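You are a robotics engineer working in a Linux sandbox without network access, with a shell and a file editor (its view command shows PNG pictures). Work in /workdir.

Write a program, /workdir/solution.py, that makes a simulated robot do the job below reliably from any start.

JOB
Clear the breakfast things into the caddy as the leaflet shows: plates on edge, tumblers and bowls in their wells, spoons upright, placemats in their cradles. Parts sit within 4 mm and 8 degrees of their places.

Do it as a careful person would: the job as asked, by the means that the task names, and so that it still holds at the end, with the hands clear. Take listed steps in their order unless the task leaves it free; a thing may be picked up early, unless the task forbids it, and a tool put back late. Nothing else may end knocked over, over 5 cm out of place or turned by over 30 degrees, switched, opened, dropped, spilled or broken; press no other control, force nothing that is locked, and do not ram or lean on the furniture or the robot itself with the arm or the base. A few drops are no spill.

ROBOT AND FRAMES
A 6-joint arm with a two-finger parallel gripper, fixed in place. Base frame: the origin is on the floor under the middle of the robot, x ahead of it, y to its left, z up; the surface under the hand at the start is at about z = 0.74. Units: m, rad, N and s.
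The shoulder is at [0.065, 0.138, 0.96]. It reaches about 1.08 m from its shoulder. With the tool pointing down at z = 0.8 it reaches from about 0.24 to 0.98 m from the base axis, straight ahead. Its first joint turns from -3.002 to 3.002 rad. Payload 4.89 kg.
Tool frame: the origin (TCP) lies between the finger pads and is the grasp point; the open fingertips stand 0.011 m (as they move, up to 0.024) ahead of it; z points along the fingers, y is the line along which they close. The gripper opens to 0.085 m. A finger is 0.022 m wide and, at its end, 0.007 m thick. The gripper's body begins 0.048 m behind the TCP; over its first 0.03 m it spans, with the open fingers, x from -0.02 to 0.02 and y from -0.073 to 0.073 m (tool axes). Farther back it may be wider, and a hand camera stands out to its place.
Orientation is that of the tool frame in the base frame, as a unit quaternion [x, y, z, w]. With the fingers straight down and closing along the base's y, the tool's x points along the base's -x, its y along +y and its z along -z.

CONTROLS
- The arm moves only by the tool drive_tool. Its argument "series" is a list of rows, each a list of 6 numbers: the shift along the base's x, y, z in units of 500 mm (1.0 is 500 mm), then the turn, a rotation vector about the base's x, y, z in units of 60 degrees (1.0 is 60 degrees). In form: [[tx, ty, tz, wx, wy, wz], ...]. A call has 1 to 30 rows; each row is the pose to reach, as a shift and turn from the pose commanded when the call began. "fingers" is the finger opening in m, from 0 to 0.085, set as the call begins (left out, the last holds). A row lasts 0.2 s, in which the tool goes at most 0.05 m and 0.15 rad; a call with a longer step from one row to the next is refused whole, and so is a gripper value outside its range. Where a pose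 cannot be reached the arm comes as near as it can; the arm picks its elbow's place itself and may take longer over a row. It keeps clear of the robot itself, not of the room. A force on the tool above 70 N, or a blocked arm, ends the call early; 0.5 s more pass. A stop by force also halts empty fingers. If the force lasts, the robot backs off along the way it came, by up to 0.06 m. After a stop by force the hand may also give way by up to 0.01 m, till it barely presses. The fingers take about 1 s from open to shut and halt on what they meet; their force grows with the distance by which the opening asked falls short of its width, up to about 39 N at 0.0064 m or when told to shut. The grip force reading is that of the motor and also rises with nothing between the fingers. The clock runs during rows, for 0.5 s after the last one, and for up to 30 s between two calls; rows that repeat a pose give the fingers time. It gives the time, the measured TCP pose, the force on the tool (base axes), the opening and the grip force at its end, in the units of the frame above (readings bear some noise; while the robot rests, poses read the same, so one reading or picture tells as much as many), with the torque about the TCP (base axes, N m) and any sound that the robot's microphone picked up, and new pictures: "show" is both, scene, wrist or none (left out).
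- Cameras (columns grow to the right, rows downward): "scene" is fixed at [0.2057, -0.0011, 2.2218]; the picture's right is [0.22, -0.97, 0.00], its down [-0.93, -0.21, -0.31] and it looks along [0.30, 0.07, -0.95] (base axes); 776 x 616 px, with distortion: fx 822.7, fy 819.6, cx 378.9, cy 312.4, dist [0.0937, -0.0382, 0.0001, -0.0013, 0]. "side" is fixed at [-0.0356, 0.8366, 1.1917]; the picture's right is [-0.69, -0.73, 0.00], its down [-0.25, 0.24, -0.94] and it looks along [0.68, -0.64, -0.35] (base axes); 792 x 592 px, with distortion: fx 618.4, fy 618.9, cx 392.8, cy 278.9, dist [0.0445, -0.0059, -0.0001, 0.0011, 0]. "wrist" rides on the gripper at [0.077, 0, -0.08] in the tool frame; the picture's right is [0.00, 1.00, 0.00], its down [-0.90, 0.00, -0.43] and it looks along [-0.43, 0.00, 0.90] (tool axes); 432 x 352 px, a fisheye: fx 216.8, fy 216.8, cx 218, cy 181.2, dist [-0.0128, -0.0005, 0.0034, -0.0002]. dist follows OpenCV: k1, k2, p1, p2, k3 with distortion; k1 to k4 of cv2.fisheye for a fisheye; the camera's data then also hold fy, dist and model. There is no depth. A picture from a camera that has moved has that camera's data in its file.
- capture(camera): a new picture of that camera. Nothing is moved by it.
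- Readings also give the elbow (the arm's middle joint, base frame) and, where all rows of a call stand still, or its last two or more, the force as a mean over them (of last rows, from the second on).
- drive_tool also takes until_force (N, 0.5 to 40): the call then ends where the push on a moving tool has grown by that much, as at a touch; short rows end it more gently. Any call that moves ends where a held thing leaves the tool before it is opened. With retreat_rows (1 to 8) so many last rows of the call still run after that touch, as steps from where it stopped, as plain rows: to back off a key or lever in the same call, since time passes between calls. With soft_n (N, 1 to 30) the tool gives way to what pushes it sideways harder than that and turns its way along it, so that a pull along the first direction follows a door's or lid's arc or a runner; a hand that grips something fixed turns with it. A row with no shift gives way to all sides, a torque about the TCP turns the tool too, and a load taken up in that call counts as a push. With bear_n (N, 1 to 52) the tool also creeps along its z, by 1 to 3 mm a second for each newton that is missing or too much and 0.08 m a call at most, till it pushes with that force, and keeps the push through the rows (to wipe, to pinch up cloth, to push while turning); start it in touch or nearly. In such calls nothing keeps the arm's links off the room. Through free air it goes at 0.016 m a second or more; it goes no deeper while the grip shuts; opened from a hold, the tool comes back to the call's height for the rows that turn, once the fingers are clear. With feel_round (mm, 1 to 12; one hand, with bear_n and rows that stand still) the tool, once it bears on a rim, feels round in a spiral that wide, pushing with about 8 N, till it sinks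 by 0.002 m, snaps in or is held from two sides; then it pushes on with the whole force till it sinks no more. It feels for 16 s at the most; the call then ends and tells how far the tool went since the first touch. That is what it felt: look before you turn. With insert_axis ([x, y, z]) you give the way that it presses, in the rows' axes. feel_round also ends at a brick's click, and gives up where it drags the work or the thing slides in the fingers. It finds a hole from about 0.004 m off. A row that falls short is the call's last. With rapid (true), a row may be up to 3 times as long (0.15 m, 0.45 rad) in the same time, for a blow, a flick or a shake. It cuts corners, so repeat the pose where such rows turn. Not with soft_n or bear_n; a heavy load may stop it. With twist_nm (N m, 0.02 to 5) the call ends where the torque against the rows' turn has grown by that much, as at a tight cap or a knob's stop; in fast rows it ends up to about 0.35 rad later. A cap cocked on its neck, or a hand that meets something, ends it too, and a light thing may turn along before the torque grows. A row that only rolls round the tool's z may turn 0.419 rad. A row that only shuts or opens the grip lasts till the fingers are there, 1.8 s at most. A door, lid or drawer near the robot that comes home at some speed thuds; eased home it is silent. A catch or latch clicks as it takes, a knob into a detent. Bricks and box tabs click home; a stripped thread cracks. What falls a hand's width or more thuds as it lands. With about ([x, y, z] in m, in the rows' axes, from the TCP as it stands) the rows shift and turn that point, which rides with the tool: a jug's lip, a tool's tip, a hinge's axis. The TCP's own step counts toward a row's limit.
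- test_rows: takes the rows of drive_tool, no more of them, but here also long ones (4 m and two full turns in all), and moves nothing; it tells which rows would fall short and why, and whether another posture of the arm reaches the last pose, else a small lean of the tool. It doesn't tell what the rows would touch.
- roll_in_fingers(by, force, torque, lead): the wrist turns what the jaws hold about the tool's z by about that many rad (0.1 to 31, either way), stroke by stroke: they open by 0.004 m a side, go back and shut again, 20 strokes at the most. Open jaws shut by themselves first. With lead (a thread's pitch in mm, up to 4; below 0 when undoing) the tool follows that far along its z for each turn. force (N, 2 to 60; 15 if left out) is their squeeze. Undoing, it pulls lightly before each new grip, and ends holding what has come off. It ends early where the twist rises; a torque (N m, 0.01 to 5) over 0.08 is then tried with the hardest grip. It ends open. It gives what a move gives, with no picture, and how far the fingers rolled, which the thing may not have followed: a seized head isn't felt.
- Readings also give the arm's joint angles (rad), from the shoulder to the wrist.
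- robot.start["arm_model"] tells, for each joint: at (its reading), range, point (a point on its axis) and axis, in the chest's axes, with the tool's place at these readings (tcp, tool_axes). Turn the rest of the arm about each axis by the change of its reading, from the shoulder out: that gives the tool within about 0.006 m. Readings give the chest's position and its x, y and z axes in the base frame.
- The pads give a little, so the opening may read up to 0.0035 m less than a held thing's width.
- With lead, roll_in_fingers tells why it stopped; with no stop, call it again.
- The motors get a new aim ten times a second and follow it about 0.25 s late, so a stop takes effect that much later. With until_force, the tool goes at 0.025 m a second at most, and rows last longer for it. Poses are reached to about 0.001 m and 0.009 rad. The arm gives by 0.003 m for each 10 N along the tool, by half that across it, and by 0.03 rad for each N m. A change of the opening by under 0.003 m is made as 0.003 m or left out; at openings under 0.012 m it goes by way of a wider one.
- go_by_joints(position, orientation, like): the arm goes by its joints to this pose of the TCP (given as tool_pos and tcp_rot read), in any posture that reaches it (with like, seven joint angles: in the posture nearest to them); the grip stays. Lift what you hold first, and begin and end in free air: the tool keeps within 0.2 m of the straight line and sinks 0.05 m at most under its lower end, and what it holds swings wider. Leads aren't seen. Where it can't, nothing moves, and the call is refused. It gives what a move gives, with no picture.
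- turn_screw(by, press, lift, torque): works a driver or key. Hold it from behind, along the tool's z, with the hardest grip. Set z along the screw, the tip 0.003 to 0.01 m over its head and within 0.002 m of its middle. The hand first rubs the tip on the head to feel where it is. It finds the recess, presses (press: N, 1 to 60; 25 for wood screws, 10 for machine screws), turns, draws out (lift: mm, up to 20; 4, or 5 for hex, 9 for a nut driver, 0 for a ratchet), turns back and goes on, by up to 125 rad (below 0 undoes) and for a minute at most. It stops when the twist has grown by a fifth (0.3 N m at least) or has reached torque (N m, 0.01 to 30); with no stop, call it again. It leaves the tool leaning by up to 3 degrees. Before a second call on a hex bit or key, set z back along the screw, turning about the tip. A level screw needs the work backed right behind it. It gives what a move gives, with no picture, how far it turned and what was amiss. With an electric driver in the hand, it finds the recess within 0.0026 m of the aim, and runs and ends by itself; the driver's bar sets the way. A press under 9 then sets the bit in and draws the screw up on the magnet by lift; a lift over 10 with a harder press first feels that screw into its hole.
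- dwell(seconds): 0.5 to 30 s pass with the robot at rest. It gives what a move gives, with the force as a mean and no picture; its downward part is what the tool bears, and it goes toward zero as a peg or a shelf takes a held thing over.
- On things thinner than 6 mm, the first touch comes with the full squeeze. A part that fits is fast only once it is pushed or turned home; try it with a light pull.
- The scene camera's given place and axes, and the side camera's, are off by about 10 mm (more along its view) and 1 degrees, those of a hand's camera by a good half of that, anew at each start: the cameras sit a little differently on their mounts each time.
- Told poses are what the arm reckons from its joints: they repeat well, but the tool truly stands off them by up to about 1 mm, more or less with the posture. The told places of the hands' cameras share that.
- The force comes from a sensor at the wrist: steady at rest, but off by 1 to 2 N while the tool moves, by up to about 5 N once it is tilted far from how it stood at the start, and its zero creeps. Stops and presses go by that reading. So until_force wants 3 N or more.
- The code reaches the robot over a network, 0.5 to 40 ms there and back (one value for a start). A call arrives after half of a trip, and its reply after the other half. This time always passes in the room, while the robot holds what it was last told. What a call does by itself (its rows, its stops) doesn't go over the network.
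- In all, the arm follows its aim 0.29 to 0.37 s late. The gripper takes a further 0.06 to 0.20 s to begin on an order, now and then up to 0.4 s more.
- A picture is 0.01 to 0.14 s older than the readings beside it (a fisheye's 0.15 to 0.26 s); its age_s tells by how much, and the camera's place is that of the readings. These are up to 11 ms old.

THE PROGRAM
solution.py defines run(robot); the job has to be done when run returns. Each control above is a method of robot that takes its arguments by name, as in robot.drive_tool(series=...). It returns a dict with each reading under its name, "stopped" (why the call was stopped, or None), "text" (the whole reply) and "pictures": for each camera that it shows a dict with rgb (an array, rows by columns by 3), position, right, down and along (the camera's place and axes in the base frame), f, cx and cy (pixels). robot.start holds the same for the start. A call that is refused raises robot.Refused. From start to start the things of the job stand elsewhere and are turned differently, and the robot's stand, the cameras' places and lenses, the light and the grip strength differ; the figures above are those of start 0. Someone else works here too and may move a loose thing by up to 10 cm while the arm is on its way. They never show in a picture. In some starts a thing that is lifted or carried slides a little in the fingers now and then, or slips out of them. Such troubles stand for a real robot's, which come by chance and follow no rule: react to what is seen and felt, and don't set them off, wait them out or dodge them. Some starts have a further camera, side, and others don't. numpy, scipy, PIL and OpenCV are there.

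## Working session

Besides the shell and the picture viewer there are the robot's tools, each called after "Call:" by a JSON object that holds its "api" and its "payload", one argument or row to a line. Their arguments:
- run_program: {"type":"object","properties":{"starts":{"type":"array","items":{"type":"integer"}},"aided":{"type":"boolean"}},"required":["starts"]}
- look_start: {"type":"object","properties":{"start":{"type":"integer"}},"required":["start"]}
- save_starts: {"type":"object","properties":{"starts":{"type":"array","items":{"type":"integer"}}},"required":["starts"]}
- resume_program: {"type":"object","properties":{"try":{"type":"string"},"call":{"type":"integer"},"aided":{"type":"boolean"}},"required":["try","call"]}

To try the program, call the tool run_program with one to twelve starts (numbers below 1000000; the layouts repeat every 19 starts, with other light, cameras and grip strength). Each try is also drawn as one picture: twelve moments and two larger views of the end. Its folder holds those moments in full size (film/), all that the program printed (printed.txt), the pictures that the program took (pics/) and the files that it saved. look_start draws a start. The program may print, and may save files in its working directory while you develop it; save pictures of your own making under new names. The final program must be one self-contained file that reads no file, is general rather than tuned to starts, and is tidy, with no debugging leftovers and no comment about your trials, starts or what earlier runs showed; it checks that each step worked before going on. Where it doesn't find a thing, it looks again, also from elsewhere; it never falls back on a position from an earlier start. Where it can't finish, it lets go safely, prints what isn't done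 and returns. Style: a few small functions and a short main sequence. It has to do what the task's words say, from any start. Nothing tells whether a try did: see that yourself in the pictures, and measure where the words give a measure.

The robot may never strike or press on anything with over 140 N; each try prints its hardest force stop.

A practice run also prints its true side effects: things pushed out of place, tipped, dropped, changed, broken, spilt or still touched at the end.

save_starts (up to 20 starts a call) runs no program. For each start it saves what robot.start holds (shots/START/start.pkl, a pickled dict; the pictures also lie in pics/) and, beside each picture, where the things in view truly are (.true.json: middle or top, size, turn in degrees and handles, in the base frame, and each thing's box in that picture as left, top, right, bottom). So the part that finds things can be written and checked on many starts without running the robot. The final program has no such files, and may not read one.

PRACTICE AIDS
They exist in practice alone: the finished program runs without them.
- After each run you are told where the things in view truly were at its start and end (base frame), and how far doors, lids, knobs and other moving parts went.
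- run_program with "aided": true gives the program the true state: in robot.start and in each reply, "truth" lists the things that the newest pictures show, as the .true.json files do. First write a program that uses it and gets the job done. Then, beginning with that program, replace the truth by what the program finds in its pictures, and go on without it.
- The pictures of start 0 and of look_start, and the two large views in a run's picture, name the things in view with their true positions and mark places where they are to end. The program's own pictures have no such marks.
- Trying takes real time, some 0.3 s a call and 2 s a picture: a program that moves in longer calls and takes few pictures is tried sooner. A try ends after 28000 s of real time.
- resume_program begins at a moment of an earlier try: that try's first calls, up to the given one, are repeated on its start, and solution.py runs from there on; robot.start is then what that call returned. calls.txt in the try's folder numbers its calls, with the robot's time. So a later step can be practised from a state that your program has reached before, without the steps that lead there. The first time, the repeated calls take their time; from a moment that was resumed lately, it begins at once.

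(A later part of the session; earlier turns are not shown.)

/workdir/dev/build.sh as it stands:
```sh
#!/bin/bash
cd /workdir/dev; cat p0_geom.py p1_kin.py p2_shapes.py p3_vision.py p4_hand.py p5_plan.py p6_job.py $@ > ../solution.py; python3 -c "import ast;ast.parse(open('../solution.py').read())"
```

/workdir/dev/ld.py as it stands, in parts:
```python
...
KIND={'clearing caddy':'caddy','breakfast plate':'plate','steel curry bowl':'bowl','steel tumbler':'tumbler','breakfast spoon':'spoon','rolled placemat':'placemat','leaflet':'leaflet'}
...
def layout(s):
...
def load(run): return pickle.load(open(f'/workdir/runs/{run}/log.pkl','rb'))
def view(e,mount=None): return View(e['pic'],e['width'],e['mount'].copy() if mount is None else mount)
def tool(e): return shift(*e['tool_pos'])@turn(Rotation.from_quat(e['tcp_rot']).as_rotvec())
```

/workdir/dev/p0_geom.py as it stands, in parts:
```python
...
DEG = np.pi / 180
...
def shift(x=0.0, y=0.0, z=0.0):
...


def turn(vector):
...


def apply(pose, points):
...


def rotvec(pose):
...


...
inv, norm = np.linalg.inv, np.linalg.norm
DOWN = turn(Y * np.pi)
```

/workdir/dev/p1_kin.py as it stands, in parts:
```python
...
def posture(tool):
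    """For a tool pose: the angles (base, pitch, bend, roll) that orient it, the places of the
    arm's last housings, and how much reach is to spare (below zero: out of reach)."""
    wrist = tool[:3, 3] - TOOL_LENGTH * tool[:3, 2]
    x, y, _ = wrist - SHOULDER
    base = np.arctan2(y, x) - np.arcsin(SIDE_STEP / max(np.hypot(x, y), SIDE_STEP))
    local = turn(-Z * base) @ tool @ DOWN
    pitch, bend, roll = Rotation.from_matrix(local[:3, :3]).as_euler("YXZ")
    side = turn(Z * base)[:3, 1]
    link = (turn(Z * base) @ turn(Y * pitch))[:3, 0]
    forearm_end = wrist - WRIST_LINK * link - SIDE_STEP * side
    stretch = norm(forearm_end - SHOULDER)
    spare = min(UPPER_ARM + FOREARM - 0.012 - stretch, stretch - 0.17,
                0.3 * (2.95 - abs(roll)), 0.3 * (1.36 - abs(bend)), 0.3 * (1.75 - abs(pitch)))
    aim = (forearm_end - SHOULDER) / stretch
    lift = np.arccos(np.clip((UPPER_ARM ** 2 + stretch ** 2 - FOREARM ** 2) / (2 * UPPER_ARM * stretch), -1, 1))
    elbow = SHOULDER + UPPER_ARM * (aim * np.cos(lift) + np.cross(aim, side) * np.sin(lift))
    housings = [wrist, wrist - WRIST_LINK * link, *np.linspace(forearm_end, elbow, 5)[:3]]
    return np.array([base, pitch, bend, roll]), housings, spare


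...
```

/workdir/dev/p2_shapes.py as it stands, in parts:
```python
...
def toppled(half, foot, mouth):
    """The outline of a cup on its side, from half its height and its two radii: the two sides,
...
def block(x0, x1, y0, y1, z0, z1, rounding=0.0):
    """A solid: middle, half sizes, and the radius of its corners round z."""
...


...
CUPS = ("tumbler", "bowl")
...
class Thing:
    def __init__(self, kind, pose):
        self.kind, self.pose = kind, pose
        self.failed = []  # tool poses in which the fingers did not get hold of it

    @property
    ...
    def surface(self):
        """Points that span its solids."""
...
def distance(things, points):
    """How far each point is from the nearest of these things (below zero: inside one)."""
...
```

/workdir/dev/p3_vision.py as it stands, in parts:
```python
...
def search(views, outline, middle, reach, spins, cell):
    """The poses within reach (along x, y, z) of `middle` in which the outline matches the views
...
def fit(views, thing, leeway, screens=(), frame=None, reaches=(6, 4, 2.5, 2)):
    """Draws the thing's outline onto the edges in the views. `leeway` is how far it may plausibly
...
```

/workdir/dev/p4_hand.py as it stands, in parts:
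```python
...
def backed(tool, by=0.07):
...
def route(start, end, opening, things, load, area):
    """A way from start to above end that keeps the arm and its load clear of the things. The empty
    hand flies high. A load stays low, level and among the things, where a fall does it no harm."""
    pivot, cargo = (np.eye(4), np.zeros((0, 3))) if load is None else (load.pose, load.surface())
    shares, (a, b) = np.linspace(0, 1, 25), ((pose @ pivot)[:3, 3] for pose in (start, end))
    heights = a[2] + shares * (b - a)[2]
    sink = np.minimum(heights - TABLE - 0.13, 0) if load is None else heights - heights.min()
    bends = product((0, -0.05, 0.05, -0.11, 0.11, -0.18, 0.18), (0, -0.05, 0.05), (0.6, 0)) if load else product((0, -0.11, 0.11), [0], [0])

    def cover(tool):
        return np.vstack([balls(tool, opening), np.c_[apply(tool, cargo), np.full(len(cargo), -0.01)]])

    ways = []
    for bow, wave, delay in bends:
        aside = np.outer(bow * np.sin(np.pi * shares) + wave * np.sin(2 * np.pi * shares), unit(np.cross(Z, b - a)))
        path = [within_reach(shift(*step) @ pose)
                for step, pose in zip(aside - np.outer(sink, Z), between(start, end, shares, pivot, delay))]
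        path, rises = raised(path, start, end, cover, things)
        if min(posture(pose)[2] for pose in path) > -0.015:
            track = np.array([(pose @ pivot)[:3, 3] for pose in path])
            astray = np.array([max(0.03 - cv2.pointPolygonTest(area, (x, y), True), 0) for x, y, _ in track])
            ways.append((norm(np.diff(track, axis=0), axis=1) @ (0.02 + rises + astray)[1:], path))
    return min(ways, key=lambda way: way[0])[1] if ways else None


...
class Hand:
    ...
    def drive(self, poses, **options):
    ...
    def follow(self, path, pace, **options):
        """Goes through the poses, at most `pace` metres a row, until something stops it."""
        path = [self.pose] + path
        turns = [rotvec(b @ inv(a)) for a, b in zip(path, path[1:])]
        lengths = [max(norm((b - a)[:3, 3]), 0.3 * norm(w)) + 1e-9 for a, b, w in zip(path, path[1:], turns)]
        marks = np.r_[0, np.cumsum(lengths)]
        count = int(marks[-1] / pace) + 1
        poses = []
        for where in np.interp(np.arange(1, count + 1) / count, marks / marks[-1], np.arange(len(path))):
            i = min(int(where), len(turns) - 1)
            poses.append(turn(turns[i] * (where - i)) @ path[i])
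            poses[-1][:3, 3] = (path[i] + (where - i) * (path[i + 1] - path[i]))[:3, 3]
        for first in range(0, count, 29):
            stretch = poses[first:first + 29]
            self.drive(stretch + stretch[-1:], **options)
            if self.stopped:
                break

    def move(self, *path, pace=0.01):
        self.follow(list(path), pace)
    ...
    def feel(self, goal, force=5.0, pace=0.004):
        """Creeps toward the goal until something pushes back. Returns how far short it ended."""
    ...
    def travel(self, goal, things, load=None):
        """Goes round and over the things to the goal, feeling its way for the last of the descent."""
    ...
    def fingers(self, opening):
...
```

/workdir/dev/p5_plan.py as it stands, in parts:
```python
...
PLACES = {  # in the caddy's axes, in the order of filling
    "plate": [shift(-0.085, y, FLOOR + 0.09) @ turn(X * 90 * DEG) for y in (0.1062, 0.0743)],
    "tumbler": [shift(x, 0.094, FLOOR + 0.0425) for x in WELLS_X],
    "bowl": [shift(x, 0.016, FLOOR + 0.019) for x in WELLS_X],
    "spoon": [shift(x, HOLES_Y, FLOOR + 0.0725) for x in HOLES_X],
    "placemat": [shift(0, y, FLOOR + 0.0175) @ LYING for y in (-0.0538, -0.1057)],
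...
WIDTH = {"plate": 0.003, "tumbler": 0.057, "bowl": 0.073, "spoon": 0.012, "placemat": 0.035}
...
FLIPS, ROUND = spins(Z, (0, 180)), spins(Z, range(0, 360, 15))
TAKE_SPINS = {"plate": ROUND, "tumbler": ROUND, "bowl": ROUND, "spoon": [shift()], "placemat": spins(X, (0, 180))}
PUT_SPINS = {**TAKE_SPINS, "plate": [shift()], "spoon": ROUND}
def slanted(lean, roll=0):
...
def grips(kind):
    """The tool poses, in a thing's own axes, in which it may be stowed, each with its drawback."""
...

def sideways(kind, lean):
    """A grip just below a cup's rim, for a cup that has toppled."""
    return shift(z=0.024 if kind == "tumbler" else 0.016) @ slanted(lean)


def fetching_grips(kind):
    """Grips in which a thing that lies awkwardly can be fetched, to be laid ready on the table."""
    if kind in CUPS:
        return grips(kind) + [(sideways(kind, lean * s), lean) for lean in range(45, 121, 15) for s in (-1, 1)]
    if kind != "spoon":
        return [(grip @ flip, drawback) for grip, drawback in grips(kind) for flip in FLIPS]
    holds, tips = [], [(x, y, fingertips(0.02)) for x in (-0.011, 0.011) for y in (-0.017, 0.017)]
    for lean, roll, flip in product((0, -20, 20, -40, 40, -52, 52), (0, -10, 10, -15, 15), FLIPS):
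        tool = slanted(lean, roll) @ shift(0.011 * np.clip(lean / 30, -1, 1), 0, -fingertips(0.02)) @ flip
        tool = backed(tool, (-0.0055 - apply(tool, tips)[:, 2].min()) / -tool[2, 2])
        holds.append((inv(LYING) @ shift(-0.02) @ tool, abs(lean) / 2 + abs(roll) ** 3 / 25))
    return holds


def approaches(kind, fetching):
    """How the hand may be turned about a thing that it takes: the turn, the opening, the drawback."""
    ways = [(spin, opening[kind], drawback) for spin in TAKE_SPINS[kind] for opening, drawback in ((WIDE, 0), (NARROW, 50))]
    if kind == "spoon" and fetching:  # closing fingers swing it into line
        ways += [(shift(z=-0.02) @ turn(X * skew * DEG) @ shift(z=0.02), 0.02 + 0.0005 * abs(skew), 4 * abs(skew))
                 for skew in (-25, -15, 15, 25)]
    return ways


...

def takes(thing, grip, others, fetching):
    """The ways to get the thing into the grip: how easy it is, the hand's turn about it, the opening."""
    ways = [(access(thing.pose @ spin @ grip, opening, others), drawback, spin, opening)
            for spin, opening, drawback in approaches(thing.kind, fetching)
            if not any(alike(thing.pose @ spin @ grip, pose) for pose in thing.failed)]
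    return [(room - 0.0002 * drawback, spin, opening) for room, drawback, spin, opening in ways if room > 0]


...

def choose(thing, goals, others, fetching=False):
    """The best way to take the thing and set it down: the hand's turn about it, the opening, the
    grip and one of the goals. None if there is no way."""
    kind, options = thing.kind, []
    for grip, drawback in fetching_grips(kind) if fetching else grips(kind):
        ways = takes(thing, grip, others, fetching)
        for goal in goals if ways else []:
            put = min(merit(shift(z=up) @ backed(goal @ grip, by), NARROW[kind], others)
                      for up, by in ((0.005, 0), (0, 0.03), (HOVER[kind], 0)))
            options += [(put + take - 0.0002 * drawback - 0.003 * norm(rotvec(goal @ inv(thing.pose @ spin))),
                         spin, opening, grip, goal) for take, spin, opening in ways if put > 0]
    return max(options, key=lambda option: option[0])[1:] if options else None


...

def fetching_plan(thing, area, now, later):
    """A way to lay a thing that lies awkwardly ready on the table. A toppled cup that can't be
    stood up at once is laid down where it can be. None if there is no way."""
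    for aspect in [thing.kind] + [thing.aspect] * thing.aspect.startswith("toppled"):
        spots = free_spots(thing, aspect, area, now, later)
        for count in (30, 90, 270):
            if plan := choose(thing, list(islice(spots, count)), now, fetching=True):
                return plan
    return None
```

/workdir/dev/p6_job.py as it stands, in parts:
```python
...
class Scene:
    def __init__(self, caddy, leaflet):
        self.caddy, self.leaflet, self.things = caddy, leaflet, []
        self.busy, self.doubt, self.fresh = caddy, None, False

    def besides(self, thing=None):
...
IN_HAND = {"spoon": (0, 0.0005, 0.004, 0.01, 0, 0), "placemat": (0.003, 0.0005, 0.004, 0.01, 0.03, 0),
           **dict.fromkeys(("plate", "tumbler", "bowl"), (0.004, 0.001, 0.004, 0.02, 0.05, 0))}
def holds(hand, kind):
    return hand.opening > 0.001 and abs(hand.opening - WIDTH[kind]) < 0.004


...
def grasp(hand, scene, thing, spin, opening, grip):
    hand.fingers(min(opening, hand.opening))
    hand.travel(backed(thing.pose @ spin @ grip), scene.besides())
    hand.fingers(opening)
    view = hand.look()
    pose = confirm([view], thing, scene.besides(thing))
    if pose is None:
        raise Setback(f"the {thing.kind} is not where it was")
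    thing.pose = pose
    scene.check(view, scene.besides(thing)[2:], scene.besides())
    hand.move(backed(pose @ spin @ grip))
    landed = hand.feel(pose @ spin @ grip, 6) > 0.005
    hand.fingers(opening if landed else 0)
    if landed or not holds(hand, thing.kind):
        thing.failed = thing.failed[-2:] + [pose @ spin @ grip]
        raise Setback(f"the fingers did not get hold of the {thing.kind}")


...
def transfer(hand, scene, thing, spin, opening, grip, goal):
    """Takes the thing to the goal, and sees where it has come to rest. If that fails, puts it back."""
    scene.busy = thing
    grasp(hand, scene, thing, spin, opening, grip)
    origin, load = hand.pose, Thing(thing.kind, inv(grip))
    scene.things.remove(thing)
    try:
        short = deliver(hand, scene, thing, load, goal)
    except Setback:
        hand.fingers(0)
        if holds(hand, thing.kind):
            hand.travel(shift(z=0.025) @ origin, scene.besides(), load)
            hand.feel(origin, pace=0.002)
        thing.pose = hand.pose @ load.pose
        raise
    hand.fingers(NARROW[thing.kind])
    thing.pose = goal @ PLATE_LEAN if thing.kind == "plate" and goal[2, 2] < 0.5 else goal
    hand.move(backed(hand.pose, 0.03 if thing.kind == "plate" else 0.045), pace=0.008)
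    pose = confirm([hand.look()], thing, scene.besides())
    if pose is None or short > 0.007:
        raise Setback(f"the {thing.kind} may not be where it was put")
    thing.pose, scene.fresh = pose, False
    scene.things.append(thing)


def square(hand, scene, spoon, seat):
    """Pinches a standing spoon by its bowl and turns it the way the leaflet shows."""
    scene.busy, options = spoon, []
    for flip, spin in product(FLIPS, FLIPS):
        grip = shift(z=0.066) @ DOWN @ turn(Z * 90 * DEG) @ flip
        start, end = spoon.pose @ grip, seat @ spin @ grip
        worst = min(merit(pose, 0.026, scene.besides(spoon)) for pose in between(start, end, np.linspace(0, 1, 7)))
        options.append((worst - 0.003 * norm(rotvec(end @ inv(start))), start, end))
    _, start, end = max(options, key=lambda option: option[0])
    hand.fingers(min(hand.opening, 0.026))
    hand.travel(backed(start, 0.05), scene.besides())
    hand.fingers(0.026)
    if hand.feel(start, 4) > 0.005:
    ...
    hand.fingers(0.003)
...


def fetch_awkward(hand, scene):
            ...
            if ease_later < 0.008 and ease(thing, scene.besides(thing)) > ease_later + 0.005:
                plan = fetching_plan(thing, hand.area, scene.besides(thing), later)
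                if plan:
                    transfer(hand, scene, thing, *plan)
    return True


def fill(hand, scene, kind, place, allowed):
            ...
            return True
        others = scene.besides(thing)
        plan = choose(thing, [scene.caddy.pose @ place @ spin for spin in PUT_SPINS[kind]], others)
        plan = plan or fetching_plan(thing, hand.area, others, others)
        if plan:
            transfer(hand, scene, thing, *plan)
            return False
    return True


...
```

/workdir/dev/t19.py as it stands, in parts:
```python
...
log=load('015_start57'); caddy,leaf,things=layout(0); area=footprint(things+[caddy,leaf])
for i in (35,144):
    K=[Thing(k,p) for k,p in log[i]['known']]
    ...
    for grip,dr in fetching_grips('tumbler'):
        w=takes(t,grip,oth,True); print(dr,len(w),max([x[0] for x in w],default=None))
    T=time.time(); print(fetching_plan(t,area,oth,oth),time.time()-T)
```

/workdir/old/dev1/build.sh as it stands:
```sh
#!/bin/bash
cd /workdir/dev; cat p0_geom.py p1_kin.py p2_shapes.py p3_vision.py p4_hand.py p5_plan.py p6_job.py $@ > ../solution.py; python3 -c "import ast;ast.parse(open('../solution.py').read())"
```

Call:
{"api": "resume_program", "payload": {
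  "try": "015_start57",
  "call": 111,
  "aided": true
}}

```text
start 57: the program crashed; ended at 267 s after 2 calls; force stops 0; side effects: none; picture: runs/019_start57/film.png
truly, at the start (base frame, m): clearing caddy middle [0.636, 0.168, 0.784], turned 175.0 degrees; breakfast plate middle [0.582, 0.428, 0.75], turned -86.0 degrees; steel curry bowl middle [0.924, 0.411, 0.759], turned 92.0 degrees; steel tumbler middle [0.727, 0.485, 0.782], turned -95.0 degrees; breakfast spoon middle [0.838, 0.447, 0.746], turned 76.0 degrees; rolled placemat middle [0.709, 0.597, 0.757], turned -6.0 degrees; breakfast plate middle [0.551, -0.155, 0.75], turned -119.0 degrees; steel curry bowl middle [0.734, -0.141, 0.759], turned -106.0 degrees; steel tumbler middle [0.816, -0.04, 0.782], turned -40.0 degrees; breakfast spoon middle [0.836, -0.219, 0.746], turned -101.0 degrees; rolled placemat middle [0.628, -0.357, 0.757], turned 10.0 degrees
truly, at the end (base frame, m): clearing caddy middle [0.636, 0.168, 0.784], turned 175.0 degrees; breakfast plate middle [0.715, 0.084, 0.841], turned -179.0 degrees; steel curry bowl middle [0.924, 0.411, 0.759], turned 92.0 degrees; steel tumbler middle [0.675, 0.385, 0.783], turned -86.0 degrees; breakfast spoon middle [0.838, 0.447, 0.746], turned 76.0 degrees; rolled placemat middle [0.709, 0.597, 0.757], turned -6.0 degrees; breakfast plate middle [0.71, 0.052, 0.841], turned -176.0 degrees; steel curry bowl middle [0.734, -0.141, 0.759], turned -106.0 degrees; steel tumbler middle [0.571, 0.08, 0.794], turned -33.0 degrees; breakfast spoon middle [0.836, -0.219, 0.746], turned -101.0 degrees; rolled placemat middle [0.628, -0.357, 0.757], turned 10.0 degrees
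[0.727 0.485 0.826] steel tumbler [ 0.19   0.224 32.901] 0 0.0571
Traceback (most recent call last):
  File "solution.py", line 1056, in run
    hand.move(*[shift(z=UP*min(i/3,1))@q for i,q in enumerate(p)],pace=.02); see()
    ~~~~~~~~~^^^^^^^^^^^^^^^^^^^^^^^^^^^^^^^^^^^^^^^^^^^^^^^^^^^^^^^^^^^^^^
  File "solution.py", line 538, in move
    raise Setback(self.stopped)
<run_path>.Setback: stopped in row 10: the held thing left the tool; the commanded pose is now the measured one
```

```bash
cd /workdir/dev; cat > t22.py <<'E'
# wide in-hand fits on logged first/second check_grip pictures
exec(open('/workdir/dev/ld.py').read())
import sys
np.set_printoptions(precision=0)
kinds=sys.argv[1].split(',')
for d in sorted(glob.glob('/workdir/runs/01[1-5]*')):
    log=load(os.path.basename(d)); L=open(d+'/trace.txt').read().split('\n'); kind=None; ld=None
    for l in L:
        if l.startswith('=='): kind=l.split()[1]; ld=None; o=np.array(re.search(r'from \[(.*?)\]',l).group(1).split(),float)
        m=re.search(r'\[pic (\d+) call \d+ (\w+)',l)
        if not m or kind not in kinds: continue
        i=int(m.group(1)); e=log[i]
        if m.group(2)=='grasp':
            c=[Thing(k,p) for k,p in e['known'] if k==kind]; t=min(c,key=lambda t:norm(t.pose[:3,3]-o)); G=backed(tool(e),-.07)
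            if not t.resting or t.aspect!=kind: kind=None; continue
            ld=min((inv(g) for g,_ in fetching_grips(kind) if kind!='spoon'),key=lambda g:min(norm(rotvec(inv(G@g)@t.pose@s)) for s in TAKE_SPINS[kind]))
        if m.group(2)=='check_grip' and ld is not None:
            v=view(e); H=tool(e); tr=[u for u in e['truth'] if KIND[u['name']]==kind]
            if not tr: continue
            c=np.array(min(tr,key=lambda u:norm(u['centre']-H[:3,3]))['centre'])
            def f(sink,slide,swing):
                p=shift(z=-sink)@H@shift(slide)@turn(Y*swing*DEG)@ld
                return fit([v],Thing(kind,p),IN_HAND[kind],(),p,(10,6,4,2.5,2))
            a=f(0,0,0); ea=1000*(c-a.pose[:3,3]); b=a
            if a.share<.75:
                opts=product((0,.01,-.01),(0,-.01,.01),(0,-20,20)) if kind in CUPS else product((.006,.012),[0],[0])
                b=max((f(*q) for q in opts),key=lambda s:s.share)
            eb=1000*(c-b.pose[:3,3])
            if norm(ea)>4 or b.share>a.share+.08: print(os.path.basename(d),i,kind,'%.2f'%a.share,ea,'-> %.2f'%b.share,eb,'w',e['width'],flush=True)
            ld=inv(H)@(b if b.share>a.share+.15 else a).pose
E
export OMP_NUM_THREADS=1; (python3 t22.py placemat,plate > /tmp/a.txt 2>&1 &); timeout 500 python3 t22.py tumbler,bowl; sleep 5; cat /tmp/a.txt
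```

```text
011_start19 19 tumbler 0.54 [-0.  1. -1.] -> 0.76 [-11.   4. -14.] w 0.0564
011_start19 20 tumbler 0.64 [-10.   4. -15.] -> 0.99 [-1.  1.  1.] w 0.0564
011_start28 28 tumbler 0.42 [ 1.  1. -0.] -> 0.69 [ -5.  -9. -14.] w 0.0573
011_start28 29 tumbler 0.67 [ -5. -10. -14.] -> 0.92 [-1. -2.  2.] w 0.0573
011_start30 31 tumbler 0.03 [-4.  8. 15.] -> 0.78 [-4. 10.  5.] w 0.0552
011_start4 49 tumbler 0.32 [-0. -0.  0.] -> 0.59 [ -4.  -8. -17.] w 0.0571
011_start4 50 tumbler 0.42 [ -4.  -7. -18.] -> 0.52 [ 2.  3. -2.] w 0.0571
012_start23 27 tumbler 0.19 [0. 1. 0.] -> 0.40 [ -5.  -8. -12.] w 0.0571
012_start23 28 tumbler 0.17 [ -5.  -7. -12.] -> 0.65 [ 4.  8. -3.] w 0.0571
012_start25 26 tumbler 0.20 [0. 0. 1.] -> 0.37 [ -8. -15. -22.] w 0.0573
012_start25 27 tumbler 0.40 [ -8. -15. -23.] -> 0.40 [ -8. -15. -23.] w 0.0573
012_start47 29 tumbler 0.37 [-0.  0. -0.] -> 0.67 [ -6.  -9. -14.] w 0.0571
012_start47 30 tumbler 0.74 [ -5.  -9. -14.] -> 0.74 [ -5.  -9. -14.] w 0.0571
013_start20 38 tumbler 0.46 [ 0. -0.  1.] -> 0.66 [ -5. -10. -11.] w 0.0572
013_start20 39 tumbler 0.64 [ -5.  -9. -11.] -> 0.90 [-0. -0.  1.] w 0.0572
014_start27 28 tumbler 0.32 [1. 0. 0.] -> 0.64 [ 10.   6. -13.] w 0.0573
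014_start27 29 tumbler 0.70 [ 11.   6. -11.] -> 0.88 [1. 1. 0.] w 0.0573
014_start39 19 tumbler 0.37 [ 1.  1. -0.] -> 0.71 [ -3. -13. -16.] w 0.0565
015_start57 19 tumbler 0.43 [  0.  -1. -13.] -> 0.60 [-1. -0.  0.] w 0.0571
015_start57 30 tumbler 0.27 [26. 11. -9.] -> 0.70 [ 5.  7. -3.] w 0.0568
015_start66 22 tumbler 0.44 [-1. -1. -1.] -> 0.60 [ -3. -11. -14.] w 0.056
015_start66 32 tumbler 0.49 [-1.  0. -0.] -> 0.64 [ -6.  10. -14.] w 0.056
011_start32 115 placemat 0.07 [-0.  1. -4.] -> 0.23 [-1.  0.  3.] w 0.0348
011_start32 126 placemat 0.66 [-39.   2.  -1.] -> 0.67 [-39.   2.  -0.] w 0.0348
011_start32 127 placemat 0.42 [ 0. 38.  0.] -> 0.42 [ 0. 38.  1.] w 0.0348
011_start4 79 placemat 0.66 [26.  0. -1.] -> 0.66 [27.  0. -1.] w 0.0348
011_start4 80 placemat 0.24 [ 1. 22. -4.] -> 0.24 [ 1. 22.  1.] w 0.0348
011_start4 81 placemat 0.25 [ 1. 20. -4.] -> 0.29 [ 1. 19.  3.] w 0.0348
011_start4 82 placemat 0.25 [ 1. 19. -5.] -> 0.23 [ 1. 19. -4.] w 0.0348
011_start4 83 placemat 0.26 [ 1. 20. -7.] -> 0.31 [ 0. 17.  3.] w 0.0348
011_start4 84 placemat 0.25 [ 2. 14. -8.] -> 0.18 [ 1. 18. -4.] w 0.0348
011_start4 85 placemat 0.26 [ 1. 14. -8.] -> 0.22 [ 1. 13. -6.] w 0.0348
011_start4 101 placemat 0.48 [ 1.  3. -7.] -> 0.52 [ 1.  1. -2.] w 0.0336
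011_start4 102 placemat 0.48 [ 2.  3. -8.] -> 0.55 [ 1.  1. -4.] w 0.0325
011_start4 103 placemat 0.48 [ 1.  3. -6.] -> 0.46 [ 0.  1. -1.] w 0.0319
011_start4 104 placemat 0.57 [  2.   6. -12.] -> 0.47 [ 1.  3. -4.] w 0.0319
011_start4 105 placemat 0.50 [ 1.  2. -6.] -> 0.52 [ 1.  2. -5.] w 0.0316
012_start23 51 placemat 0.50 [-40.  -4.  -0.] -> 0.50 [-40.  -4.   1.] w 0.0349
012_start23 52 placemat 0.24 [  0. -40.  -1.] -> 0.25 [  0. -40.   1.] w 0.0349
012_start25 65 placemat 0.43 [ 0. -3. -5.] -> 0.48 [-0. -2. -2.] w 0.0348
012_start51 73 placemat 0.55 [-38.  -1.  -0.] -> 0.53 [-38.  -0.   1.] w 0.0348
012_start51 74 placemat 0.22 [-0. 40.  1.] -> 0.22 [-1. 40.  3.] w 0.0348
013_start24 99 placemat 0.59 [-40.  -2.  -0.] -> 0.59 [-40.  -2.   0.] w 0.0348
013_start24 100 placemat 0.32 [ -0. -40.   0.] -> 0.32 [ -0. -40.   1.] w 0.0348
014_start45 114 placemat 0.40 [ 0. 39.  0.] -> 0.40 [ 0. 40.  3.] w 0.0352
014_start45 115 placemat 0.19 [-10.  37.  -1.] -> 0.14 [-11.  38.   3.] w 0.0352
014_start45 127 placemat 0.41 [-10.  38.  -1.] -> 0.40 [-11.  38.   3.] w 0.0348
014_start45 136 placemat 0.40 [-10.  37.  -1.] -> 0.40 [-10.  37.   3.] w 0.0348
014_start45 139 placemat 0.41 [-10.  38.  -1.] -> 0.39 [-10.  39.   4.] w 0.0348
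014_start45 145 placemat 0.39 [-10.  38.  -1.] -> 0.37 [-11.  38.   4.] w 0.0348
014_start45 148 placemat 0.40 [-10.  38.  -1.] -> 0.39 [-11.  38.   3.] w 0.0348
014_start45 151 placemat 0.37 [-10.  39.  -0.] -> 0.39 [-11.  39.   4.] w 0.0344
014_start45 174 placemat 0.06 [1. 1. 1.] -> 0.16 [ 1. -4. 11.] w 0.0344
014_start45 223 placemat 0.72 [-39.  -3.  -1.] -> 0.72 [-38.  -3.  -0.] w 0.0348
014_start45 224 placemat 0.58 [-39.  -1.   0.] -> 0.58 [-39.  -1.   1.] w 0.0348
014_start45 231 placemat 0.71 [-39.  -1.  -1.] -> 0.71 [-39.  -1.  -0.] w 0.0348
014_start45 232 placemat 0.58 [-40.  -1.  -1.] -> 0.59 [-40.  -1.  -1.] w 0.0348
014_start45 235 placemat 0.73 [-38.  -1.  -0.] -> 0.73 [-38.  -1.  -0.] w 0.0348
014_start45 236 placemat 0.62 [-38.  -1.  -0.] -> 0.61 [-38.  -1.   0.] w 0.0348
014_start45 239 placemat 0.70 [-39.  -1.  -1.] -> 0.70 [-39.  -1.  -1.] w 0.0348
014_start45 240 placemat 0.61 [-39.  -1.   0.] -> 0.60 [-40.  -1.   1.] w 0.0348
014_start45 247 placemat 0.71 [-39.  -0.  -1.] -> 0.71 [-39.  -0.  -0.] w 0.0348
014_start45 248 placemat 0.64 [-39.  -1.  -1.] -> 0.62 [-39.  -1.  -0.] w 0.0348
014_start45 258 placemat 0.72 [-39.  -1.  -1.] -> 0.72 [-39.  -1.  -1.] w 0.0344
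014_start45 259 placemat 0.61 [-40.  -2.  -1.] -> 0.64 [-39.  -2.  -0.] w 0.0344
014_start45 266 placemat 0.71 [-39.  -1.  -0.] -> 0.72 [-39.  -1.  -0.] w 0.0348
014_start45 267 placemat 0.63 [-39.  -1.  -1.] -> 0.62 [-39.  -1.   0.] w 0.0348
014_start45 270 placemat 0.72 [-38.  -1.  -1.] -> 0.72 [-38.  -1.  -0.] w 0.0348
014_start45 271 placemat 0.61 [-38.  -2.  -1.] -> 0.61 [-38.  -2.  -0.] w 0.0348
014_start45 302 placemat 0.71 [-39.  -2.  -1.] -> 0.71 [-39.  -2.  -0.] w 0.0348
014_start45 303 placemat 0.60 [-40.  -1.  -0.] -> 0.59 [-40.  -1.  -0.] w 0.0348
014_start45 314 placemat 0.69 [-39.  -1.  -2.] -> 0.70 [-39.  -1.  -1.] w 0.0348
014_start45 315 placemat 0.64 [-38.  -2.  -1.] -> 0.65 [-39.  -2.  -0.] w 0.0348
014_start45 318 placemat 0.71 [-40.  -1.  -1.] -> 0.71 [-40.  -1.  -1.] w 0.0344
014_start45 319 placemat 0.63 [-40.  -2.  -1.] -> 0.63 [-39.  -2.  -0.] w 0.0344
014_start45 347 placemat 0.72 [41. -1. -0.] -> 0.72 [41. -1.  0.] w 0.0344
014_start45 348 placemat 0.62 [ 40. -12.  -1.] -> 0.62 [ 39. -12.  -0.] w 0.0344
014_start45 351 placemat 0.72 [ 39. -12.  -1.] -> 0.72 [ 39. -12.  -0.] w 0.0348
014_start45 352 placemat 0.64 [ 39. -12.  -1.] -> 0.64 [ 39. -12.  -0.] w 0.0348
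014_start45 355 placemat 0.73 [ 39. -12.  -1.] -> 0.74 [ 39. -12.  -1.] w 0.0348
014_start45 358 placemat 0.73 [ 39. -12.  -1.] -> 0.73 [ 39. -12.  -1.] w 0.0348
015_start57 106 placemat 0.38 [ 5. -1.  1.] -> 0.35 [ 3. -1.  3.] w 0.0347
015_start57 113 placemat 0.32 [ 4. -1.  2.] -> 0.30 [ 2. -1.  4.] w 0.0347
015_start57 202 placemat 0.63 [-41.  -7.  -1.] -> 0.65 [-41.  -7.  -0.] w 0.0347
015_start57 203 placemat 0.54 [-41.   3.   3.] -> 0.54 [-42.   3.   4.] w 0.0347
015_start57 216 placemat 0.62 [-41.  -6.  -1.] -> 0.62 [-41.  -6.  -0.] w 0.0347
015_start57 217 placemat 0.54 [-41.   3.   4.] -> 0.55 [-44.   4.   5.] w 0.0347
015_start57 237 placemat 0.66 [-40.  -7.  -1.] -> 0.66 [-41.  -6.   1.] w 0.0347
015_start57 238 placemat 0.60 [-41.   3.  -3.] -> 0.60 [-41.   4.  -0.] w 0.0347
015_start66 63 placemat 0.24 [ 0.  3. -3.] -> 0.14 [1. 2. 5.] w 0.0348
015_start66 70 placemat 0.71 [-40.  -1.  -1.] -> 0.71 [-40.  -1.  -1.] w 0.0344
015_start66 71 placemat 0.30 [-3. 39. -1.] -> 0.33 [-3. 39.  0.] w 0.0344
015_start70 70 placemat 0.25 [ 1.  4. -3.] -> 0.25 [1. 0. 0.] w 0.0348
```

```bash
cd /workdir/dev; cat ed.py; cp -r /workdir/dev /workdir/old/dev_015 2>/dev/null; python3 - <<'E'
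def sub(f,a,b):
    s=open(f).read(); assert s.count(a)==1,(f,a,s.count(a)); open(f,'w').write(s.replace(a,b))
sub('p1_kin.py','(1.36 - abs(bend))','(1.1 - abs(bend))')
sub('p2_shapes.py','''        self.failed = []  # tool poses in which the fingers did not get hold of it
''','')
sub('p4_hand.py','''            self.drive(stretch + stretch[-1:], **options)
            if self.stopped:
''','''            self.drive(stretch + stretch[-1:], **options)
            if not self.stopped and norm((self.pose - stretch[-1])[:3, 3]) > 0.015:
                self.stopped = "the arm fell short"
            if self.stopped:
''')
sub('p4_hand.py','''    shares, (a, b) = np.linspace''','''    if load and load.kind in ("tumbler", "placemat"):  # held so deep that it may sink in the grip and stay
        things = [Thing(thing.kind, shift(z=0.01) @ thing.pose) for thing in things]
    shares, (a, b) = np.linspace''')
sub('p5_plan.py','''def sideways(kind, lean):
    """A grip just below a cup's rim, for a cup that has toppled."""
    return shift(z=0.024 if kind == "tumbler" else 0.016) @ slanted(lean)
''','''def sideways(kind, lean, down=0.0):
    """A grip just below a cup's rim, or farther down, for a cup that has toppled."""
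    return shift(z=(0.024 if kind == "tumbler" else 0.016) - down) @ slanted(lean)
''')
sub('p5_plan.py','''        return grips(kind) + [(sideways(kind, lean * s), lean) for lean in range(45, 121, 15) for s in (-1, 1)]
''','''        downs = (0, 0.02) if kind == "tumbler" else (0,)
        return grips(kind) + [(sideways(kind, lean * s, down), lean + 2000 * down)
                              for lean, s, down in product(range(45, 121, 15), (-1, 1), downs)]
''')
sub('p5_plan.py','''    for lean, roll, flip in product((0, -20, 20, -40, 40, -52, 52), (0, -10, 10, -15, 15), FLIPS):
''','''    slants = [*product((0, -20, 20, -40, 40, -52, 52), (0, -10, 10)), *product((0, -20, 20), (-16, 16, -22, 22))]
    for (lean, roll), flip in product(slants, FLIPS):
''')
sub('p5_plan.py','''shift(-0.02) @ tool, abs(lean) / 2 + abs(roll) ** 3 / 25))''','''shift(-0.006) @ tool, abs(lean) / 2 + roll ** 2 / 4))''')
sub('p5_plan.py','''        ways += [(shift(z=-0.02) @ turn(X * skew * DEG) @ shift(z=0.02), 0.02''','''        ways += [(shift(z=-0.006) @ turn(X * skew * DEG) @ shift(z=0.006), 0.02''')
sub('p5_plan.py','def takes(thing, grip, others, fetching):','def takes(thing, grip, others, fetching, failed=()):')
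sub('p5_plan.py','for pose in thing.failed)]','for pose in failed)]')
sub('p5_plan.py','''def choose(thing, goals, others, fetching=False):
    """The best way to take the thing and set it down: the hand's turn about it, the opening, the
    grip and one of the goals. None if there is no way."""
    kind, options = thing.kind, []
    for grip, drawback in fetching_grips(kind) if fetching else grips(kind):
        ways = takes(thing, grip, others, fetching)
''','''def choose(thing, goals, others, failed, fetching=False):
    """The best way to take the thing and set it down: the hand's turn about it, the opening, the
    grip and one of the goals. Grasps like the failed ones are left out. None if there is no way."""
    kind, options = thing.kind, []
    for grip, drawback in fetching_grips(kind) if fetching else grips(kind):
        ways = takes(thing, grip, others, fetching, failed)
''')
sub('p5_plan.py','def fetching_plan(thing, area, now, later):','def fetching_plan(thing, area, now, later, failed):')
sub('p5_plan.py','now, fetching=True):','now, failed, fetching=True):')
sub('p6_job.py','''        self.busy, self.doubt, self.fresh = caddy, None, False
''','''        self.busy = caddy   # what the hand last worked on
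        self.doubt = None   # a point round which things have to be looked for anew
        self.fresh = False  # whether nothing was moved since the last stocktaking
        self.failed = []    # tool poses of grasps that came to nothing
''')
sub('p6_job.py','''    return hand.opening > 0.001 and abs(hand.opening - WIDTH[kind]) < 0.004
''','''    taper = 0.005 if kind == "tumbler" else 0
    return hand.opening > 0.001 and -0.004 - taper < hand.opening - WIDTH[kind] < 0.004
''')
sub('p6_job.py','''    hand.move(backed(pose @ spin @ grip))
    landed = hand.feel(pose @ spin @ grip, 6) > 0.005
    hand.fingers(opening if landed else 0)
    if landed or not holds(hand, thing.kind):
        thing.failed = thing.failed[-2:] + [pose @ spin @ grip]
''','''    tool = pose @ spin @ grip
    hand.move(backed(tool))
    landed = hand.feel(tool, 6) > 0.005
    if not landed and thing.kind == "spoon" and abs(tool[:3, 1] @ pose[:3, 1]) < 0.99:
        hand.move(shift(z=-0.004) @ hand.pose, pace=0.001)  # skewed jaws only catch it right on the table
    hand.fingers(opening if landed else 0)
    if landed or not holds(hand, thing.kind):
        scene.failed.append(tool)
''')
sub('p6_job.py','''        if holds(hand, thing.kind):
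            hand.travel(shift(z=0.025)''','''        if holds(hand, thing.kind):
            scene.failed.append(origin)
            hand.travel(shift(z=0.025)''')
sub('p6_job.py','''def square(hand, scene, spoon, seat):''','''def relocate(hand, scene, thing, goals, later):
    """Takes the thing to one of the goals, or else lays it ready on the table. A grasp that has
    failed is repeated only where there is no other. Tells whether there was a way."""
    others = scene.besides(thing)
    for failed in [scene.failed] * bool(scene.failed) + [[]]:
        plan = choose(thing, goals, others, failed) or fetching_plan(thing, hand.area, others, later, failed)
        if plan:
            transfer(hand, scene, thing, *plan)
            return True
    return False


def square(hand, scene, spoon, seat):''')
sub('p6_job.py','''                plan = fetching_plan(thing, hand.area, scene.besides(thing), later)
                if plan:
                    transfer(hand, scene, thing, *plan)
''','''                relocate(hand, scene, thing, [], later)
''')
sub('p6_job.py','''        others = scene.besides(thing)
        plan = choose(thing, [scene.caddy.pose @ place @ spin for spin in PUT_SPINS[kind]], others)
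        plan = plan or fetching_plan(thing, hand.area, others, others)
        if plan:
            transfer(hand, scene, thing, *plan)
            return False
''','''        others, goals = scene.besides(thing), [scene.caddy.pose @ place @ spin for spin in PUT_SPINS[kind]]
        blocked = distance(others[1:], Thing(kind, goals[0]).surface()).min() < -0.003
        if not blocked and relocate(hand, scene, thing, goals, others):
            return False
''')
E
export OMP_NUM_THREADS=1; (ROUTE=1 timeout 550 python3 t2.py 0 1 2 3 4 5 6 7 8 9 > /tmp/t2a.txt 2>&1 &) ; ROUTE=1 timeout 550 python3 t2.py 10 11 12 13 14 15 16 17 18 > /tmp/t2b.txt 2>&1; sleep 25; cat /tmp/t2a.txt /tmp/t2b.txt | sed 's/pl\[l22\] //g; s/ g4[45]\/5//g; s/sp\[l-39 r0 s0\]/sp/g' | cut -c1-200
```

```text
def sub(f,*pairs):
    s=open(f).read()
    for a,b in pairs:
        assert a in s,(f,a)
        s=s.replace(a,b)
    open(f,'w').write(s)
def cut(f,start,end,new):
    s=open(f).read(); a=s.index(start); b=s.index(end,a) if end else len(s)
    open(f,'w').write(s[:a]+new+s[b:])
0:  | tu[l0] tu[l0] bo[l24] bo[l0] sp Fsp[l20 r0 s0] sp ma[l15] ma[l0]  28s
1:  | tu[l0] tu[l0] bo[l0] bo[l0] Fsp[l0 r0 s0] sp sp ma[l15] ma[l0]  31s
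2:  | tu[l0] tu[l0] bo[l0] bo[l0] sp Fsp[l0 r0 s0] sp ma[l15] ma[l0]  31s
3:  Fsp[l-21 r21 s0] | tu[l0] tu[l0] bo[l0] bo[l0] sp Fsp[l0 r10 s0] sp ma[l15] ma[l15]  32s
4:  Fsp[l20 r-9 s0] | tu[l15] tu[l0] bo[l12] bo[l0] sp sp ma[l15] ma[l0]  27s
5:  | tu[l0] tu[l0] bo[l0] bo[l0] sp sp ma[l15] ma[l0]  25s
6:  | tu[l30] tu[l0] bo[l0] bo[l0] Fsp[l0 r0 s0] sp Fsp[l0 r0 s0] sp ma[l15] ma[l0]  32s
7:  | tu[l0] tu[l0] bo[l0] bo[l0] Fsp[l-19 r0 s0] sp sp ma[l15] ma[l0]  30s
8:  | tu[l0] tu[l0] bo[l0] bo[l0] Fsp[l0 r10 s0] sp sp ma[l15] ma[l0]  30s
9:  | tu[l0] tu[l0] bo[l0] bo[l0] sp Fsp[l0 r10 s0] sp ma[l15] ma[l0]  29s
10:  | tu[l15] tu[l0] bo[l0] bo[l0] sp sp ma[l15] ma[l0]  24s
11:  | tu[l0] tu[l0] bo[l0] bo[l0] Fsp[l0 r10 s0] sp sp ma[l15] ma[l0]  31s
12:  | tu[l0] tu[l0] bo[l0] bo[l0] Fsp[l0 r0 s0] sp Fsp[l0 r0 s0] sp ma[l15] ma[l0]  34s
13:  Fbo[l12 g2/18] | tu[l0] tu[l0] bo[l0] bo[l0] Fsp[l-52 r0 s14] sp Fsp[l0 r10 s0] sp ma[l15] ma[l15]  38s
14:  | tu[l15] tu[l0] bo[l0] bo[l0] Fsp[l0 r0 s0] sp Fsp[l0 r0 s0] sp ma[l15] ma[l0]  35s
15:  | tu[l0] tu[l0] bo[l0] bo[l0] Fsp[l0 r0 s0] sp Fsp[l0 r10 s0] sp ma[l15] ma[l0]  32s
16:  | tu[l0] tu[l0] bo[l0] bo[l0] Fsp[l0 r0 s0] sp sp ma[l15] ma[l0]  29s
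17:  | FFpl[l19] Fpl[l19] Fpl[l19] Fpl[l19] Fpl[l19] Fpl[l19] Fpl[l19] tu[l0] tu[l0] bo[l0] bo[l0] Fsp[l0 r0 s0] sp Fsp[l0 r0 s0] sp ma[l15] ma[l0 g34/5] UNFILLED 49s
18:  | tu[l0] tu[l0] bo[l0] bo[l0] Fsp[l0 r0 s0] sp sp ma[l15] ma[l0]  29s
```

```bash
cd /workdir/dev; sed -i 's/(1.1 - abs(bend))/(1.36 - abs(bend))/' p1_kin.py; cat > t23.py <<'E'
exec(open('/workdir/dev/ld.py').read())
np.set_printoptions(precision=2)
def camgap(T):
    a,h,_=posture(T); c=apply(T,(0.085,0,-0.088)); return min(norm(c-p) for p in np.linspace(h[2],h[4],8))
for base,p,b,r in [(.69,.81,-1.1,.97),(.7,.65,-1.17,1.15),(.7,.53,-1.2,1.28),(.7,.41,-1.23,1.41),(.69,.05,-1.26,1.79),(.6,-.2,-.99,2.02)]:
    T=turn(Z*base)@np.block([[Rotation.from_euler('YXZ',(p,b,r)).as_matrix(),np.zeros((3,1))],[np.zeros(3),1]])@inv(DOWN); T[:3,3]=.48,.23,.83
    print(posture(T)[0],'%.3f'%camgap(T))
o=[]
for d in sorted(glob.glob('/workdir/runs/01[0-5]*')):
    for e in load(os.path.basename(d)): T=tool(e); o.append((round(camgap(T),3),os.path.basename(d),e['by'],tuple(posture(T)[0].round(2).tolist())))
for x in sorted(o)[:8]: print(x)
for s in range(19):
    c,_,_=layout(s); print(s,[(round(camgap(T),3),round(posture(T)[0][2],2)) for g,_ in grips('plate') for T in [c.pose@PLACES['plate'][0]@g] if posture(T)[2]>0],end='; ')
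E
python3 t23.py | sed 's/np.float64//g'
```

```text
[ 0.67  0.79 -1.11  0.99] 0.065
[ 0.69  0.63 -1.18  1.17] 0.078
[ 0.69  0.52 -1.2   1.29] 0.089
[ 0.7   0.41 -1.23  1.41] 0.099
[ 0.7   0.09 -1.26  1.75] 0.125
[ 0.65 -0.13 -1.    1.94] 0.137
((0.044), '014_start27', 'transfer', (0.33, 0.93, -1.16, 0.61))
((0.045), '014_start27', 'check_grip', (0.28, 0.85, -1.21, 0.69))
((0.062), '014_start39', 'grasp', (1.12, 0.49, -0.99, 0.39))
((0.064), '014_start39', 'grasp', (1.12, 0.5, -0.98, 0.38))
((0.064), '014_start39', 'grasp', (1.12, 0.51, -0.98, 0.37))
((0.064), '014_start39', 'grasp', (1.12, 0.51, -0.98, 0.37))
((0.064), '014_start39', 'grasp', (1.12, 0.51, -0.98, 0.38))
((0.064), '014_start39', 'grasp', (1.12, 0.52, -0.98, 0.37))
0 [((0.168), (-1.08)), ((0.131), (-1.08))]; 1 [((0.288), (0.04)), ((0.196), (0.04))]; 2 [((0.289), (0.05)), ((0.197), (0.05))]; 3 [((0.287), (0.02)), ((0.193), (0.02))]; 4 [((0.271), (-0.23)), ((0.161), (-0.23))]; 5 [((0.276), (-0.15)), ((0.17), (-0.15))]; 6 [((0.294), (0.14)), ((0.208), (0.14))]; 7 [((0.262), (-0.35)), ((0.145), (-0.35))]; 8 [((0.243), (0.59)), ((0.324), (0.59))]; 9 [((0.3), (0.28)), ((0.225), (0.28))]; 10 [((0.285), (-0.01)), ((0.189), (-0.01))]; 11 [((0.173), (-0.2)), ((0.267), (-0.2))]; 12 [((0.286), (0.01)), ((0.191), (0.01))]; 13 [((0.284), (-0.03)), ((0.186), (-0.03))]; 14 [((0.283), (-0.04)), ((0.185), (-0.04))]; 15 [((0.276), (-0.15)), ((0.17), (-0.15))]; 16 [((0.273), (-0.2)), ((0.164), (-0.2))]; 17 [((0.199), (-1.17)), ((0.046), (-1.17))]; 18 [((0.27), (-0.23)), ((0.16), (-0.23))]; 
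```

```bash
cd /workdir/dev; python3 - <<'E'
from ed import *
sub('p1_kin.py',('0.3 * (1.36 - abs(bend))','0.3 * (1.36 - bend), 1.2 + bend'))
E
sed -n 8,26p p1_kin.py; export OMP_NUM_THREADS=1; (ROUTE=1 timeout 550 python3 t2.py 0 8 > /tmp/t2a.txt 2>&1 &) ; ROUTE=1 timeout 550 python3 t2.py 17 13 > /tmp/t2b.txt 2>&1; cat /tmp/t2a.txt /tmp/t2b.txt | sed 's/ g4[45]\/5//g; s/sp\[l-39 r0 s0\]/sp/g' | cut -c1-200; sed -i 's/for i in (35,144)/for i in (35,145)/; s/fetching_plan(t,area,oth,oth)/fetching_plan(t,area,oth,oth,[])/; s/print(dr,len(w),max(\[x\[0\] for x in w\],default=None))/w and print(dr,len(w),max(x[0] for x in w))/' t19.py; python3 t19.py | cut -c1-150 | head -50
```

```text
    """For a tool pose: the angles (base, pitch, bend, roll) that orient it, the places of the
    arm's last housings, and how much reach is to spare (below zero: out of reach)."""
    wrist = tool[:3, 3] - TOOL_LENGTH * tool[:3, 2]
    x, y, _ = wrist - SHOULDER
    base = np.arctan2(y, x) - np.arcsin(SIDE_STEP / max(np.hypot(x, y), SIDE_STEP))
    local = turn(-Z * base) @ tool @ DOWN
    pitch, bend, roll = Rotation.from_matrix(local[:3, :3]).as_euler("YXZ")
    side = turn(Z * base)[:3, 1]
    link = (turn(Z * base) @ turn(Y * pitch))[:3, 0]
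    forearm_end = wrist - WRIST_LINK * link - SIDE_STEP * side
    stretch = norm(forearm_end - SHOULDER)
    spare = min(UPPER_ARM + FOREARM - 0.012 - stretch, stretch - 0.17,
                0.3 * (2.95 - abs(roll)), 0.3 * (1.36 - bend), 1.2 + bend, 0.3 * (1.75 - abs(pitch)))
    aim = (forearm_end - SHOULDER) / stretch
    lift = np.arccos(np.clip((UPPER_ARM ** 2 + stretch ** 2 - FOREARM ** 2) / (2 * UPPER_ARM * stretch), -1, 1))
    elbow = SHOULDER + UPPER_ARM * (aim * np.cos(lift) + np.cross(aim, side) * np.sin(lift))
    housings = [wrist, wrist - WRIST_LINK * link, *np.linspace(forearm_end, elbow, 5)[:3]]
    return np.array([base, pitch, bend, roll]), housings, spare

0:  | pl[l22] pl[l22] tu[l0] tu[l0] bo[l24] bo[l0] sp Fsp[l20 r0 s0] sp ma[l15] ma[l0]  27s
8:  | pl[l22] pl[l22] tu[l0] tu[l0] bo[l0] bo[l0] Fsp[l0 r10 s0] sp sp ma[l15] ma[l0]  28s
17:  | pl[l22] pl[l22] tu[l0] tu[l0] bo[l0] bo[l0] Fsp[l0 r0 s0] sp Fsp[l0 r0 s0] sp ma[l15] ma[l0]  35s
13:  Fbo[l12 g2/18] | pl[l22] pl[l22] tu[l0] tu[l0] bo[l0] bo[l0] Fsp[l-52 r0 s14] sp Fsp[l0 r10 s0] sp ma[l15] ma[l15]  37s
35 [0.594 0.274 0.775] [-0.022  1.    -0.001] [ 0.053 -0.102  0.035] [{'name': 'steel tumbler', 'centre': [0.595, 0.273, 0.777], 'size': [0.058, 0.057
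115.0 2 0.009215991475427494
115.0 2 0.008939255774240058
130.0 2 0.011175470883749908
130.0 2 0.010987482838380934
145.0 2 0.011935576834306934
145.0 2 0.011830056157775984
160.0 2 0.011575619963698694
160.0 2 0.01155544518509364
(array([[-1., -0.,  0.,  0.],
       [ 0., -1.,  0.,  0.],
       [ 0.,  0.,  1.,  0.],
       [ 0.,  0.,  0.,  1.]]), 0.078, array([[-0.259,  0.   , -0.966,  0.   ],
       [ 0.   ,  1.   ,  0.   ,  0.   ],
       [ 0.966,  0.   , -0.259,  0.004],
       [ 0.   ,  0.   ,  0.   ,  1.   ]]), array([[-0.259, -0.966,  0.   ,  0.57 ],
       [ 0.966, -0.259,  0.   ,  0.36 ],
       [ 0.   ,  0.   ,  1.   ,  0.782],
       [ 0.   ,  0.   ,  0.   ,  1.   ]])) 2.8539865016937256
145 [0.598 0.279 0.776] [0.037 0.998 0.06 ] [ 0.049 -0.107  0.036] [{'name': 'steel tumbler', 'centre': [0.597, 0.279, 0.777], 'size': [0.058, 0.057, 
15 2 0.012154580865799255
30 3 0.011194903122909744
45 1 0.008750747538037746
85.0 2 0.013205119178514815
45 1 0.008297386194441984
85.0 2 0.01267343799583263
60 1 0.009476029786203299
100.0 2 0.013215151694200657
60 1 0.009120707881171744
100.0 2 0.012809184623298756
75 1 0.010584144607316272
115.0 4 0.013786204125086996
75 1 0.01030870854098674
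115.0 4 0.01347999818485313
90 1 0.0100195387184139
130.0 4 0.011571816761681328
90 1 0.009813578446681674
130.0 4 0.011350264980468415
105 1 0.0089165683888179
145.0 3 0.009632599202112431
105 1 0.008775604189636074
145.0 3 0.009488941187850762
120 1 0.008565468706119852
160.0 2 0.008599233713396121
(array([[ 0.966, -0.259,  0.   ,  0.   ],
       [ 0.259,  0.966,  0.   ,  0.   ],
       [ 0.   ,  0.   ,  1.   ,  0.   ],
       [ 0.   ,  0.   ,  0.   ,  1.   ]]), 0.078, array([[-0.966,  0.   ,  0.259,  0.   ],
       [ 0.   ,  1.   ,  0.   ,  0.   ],
       [-0.259,  0.   , -0.966,  0.033],
```

```bash
cd /workdir/dev; ./build.sh harness.py
```

```text
(no output)
```

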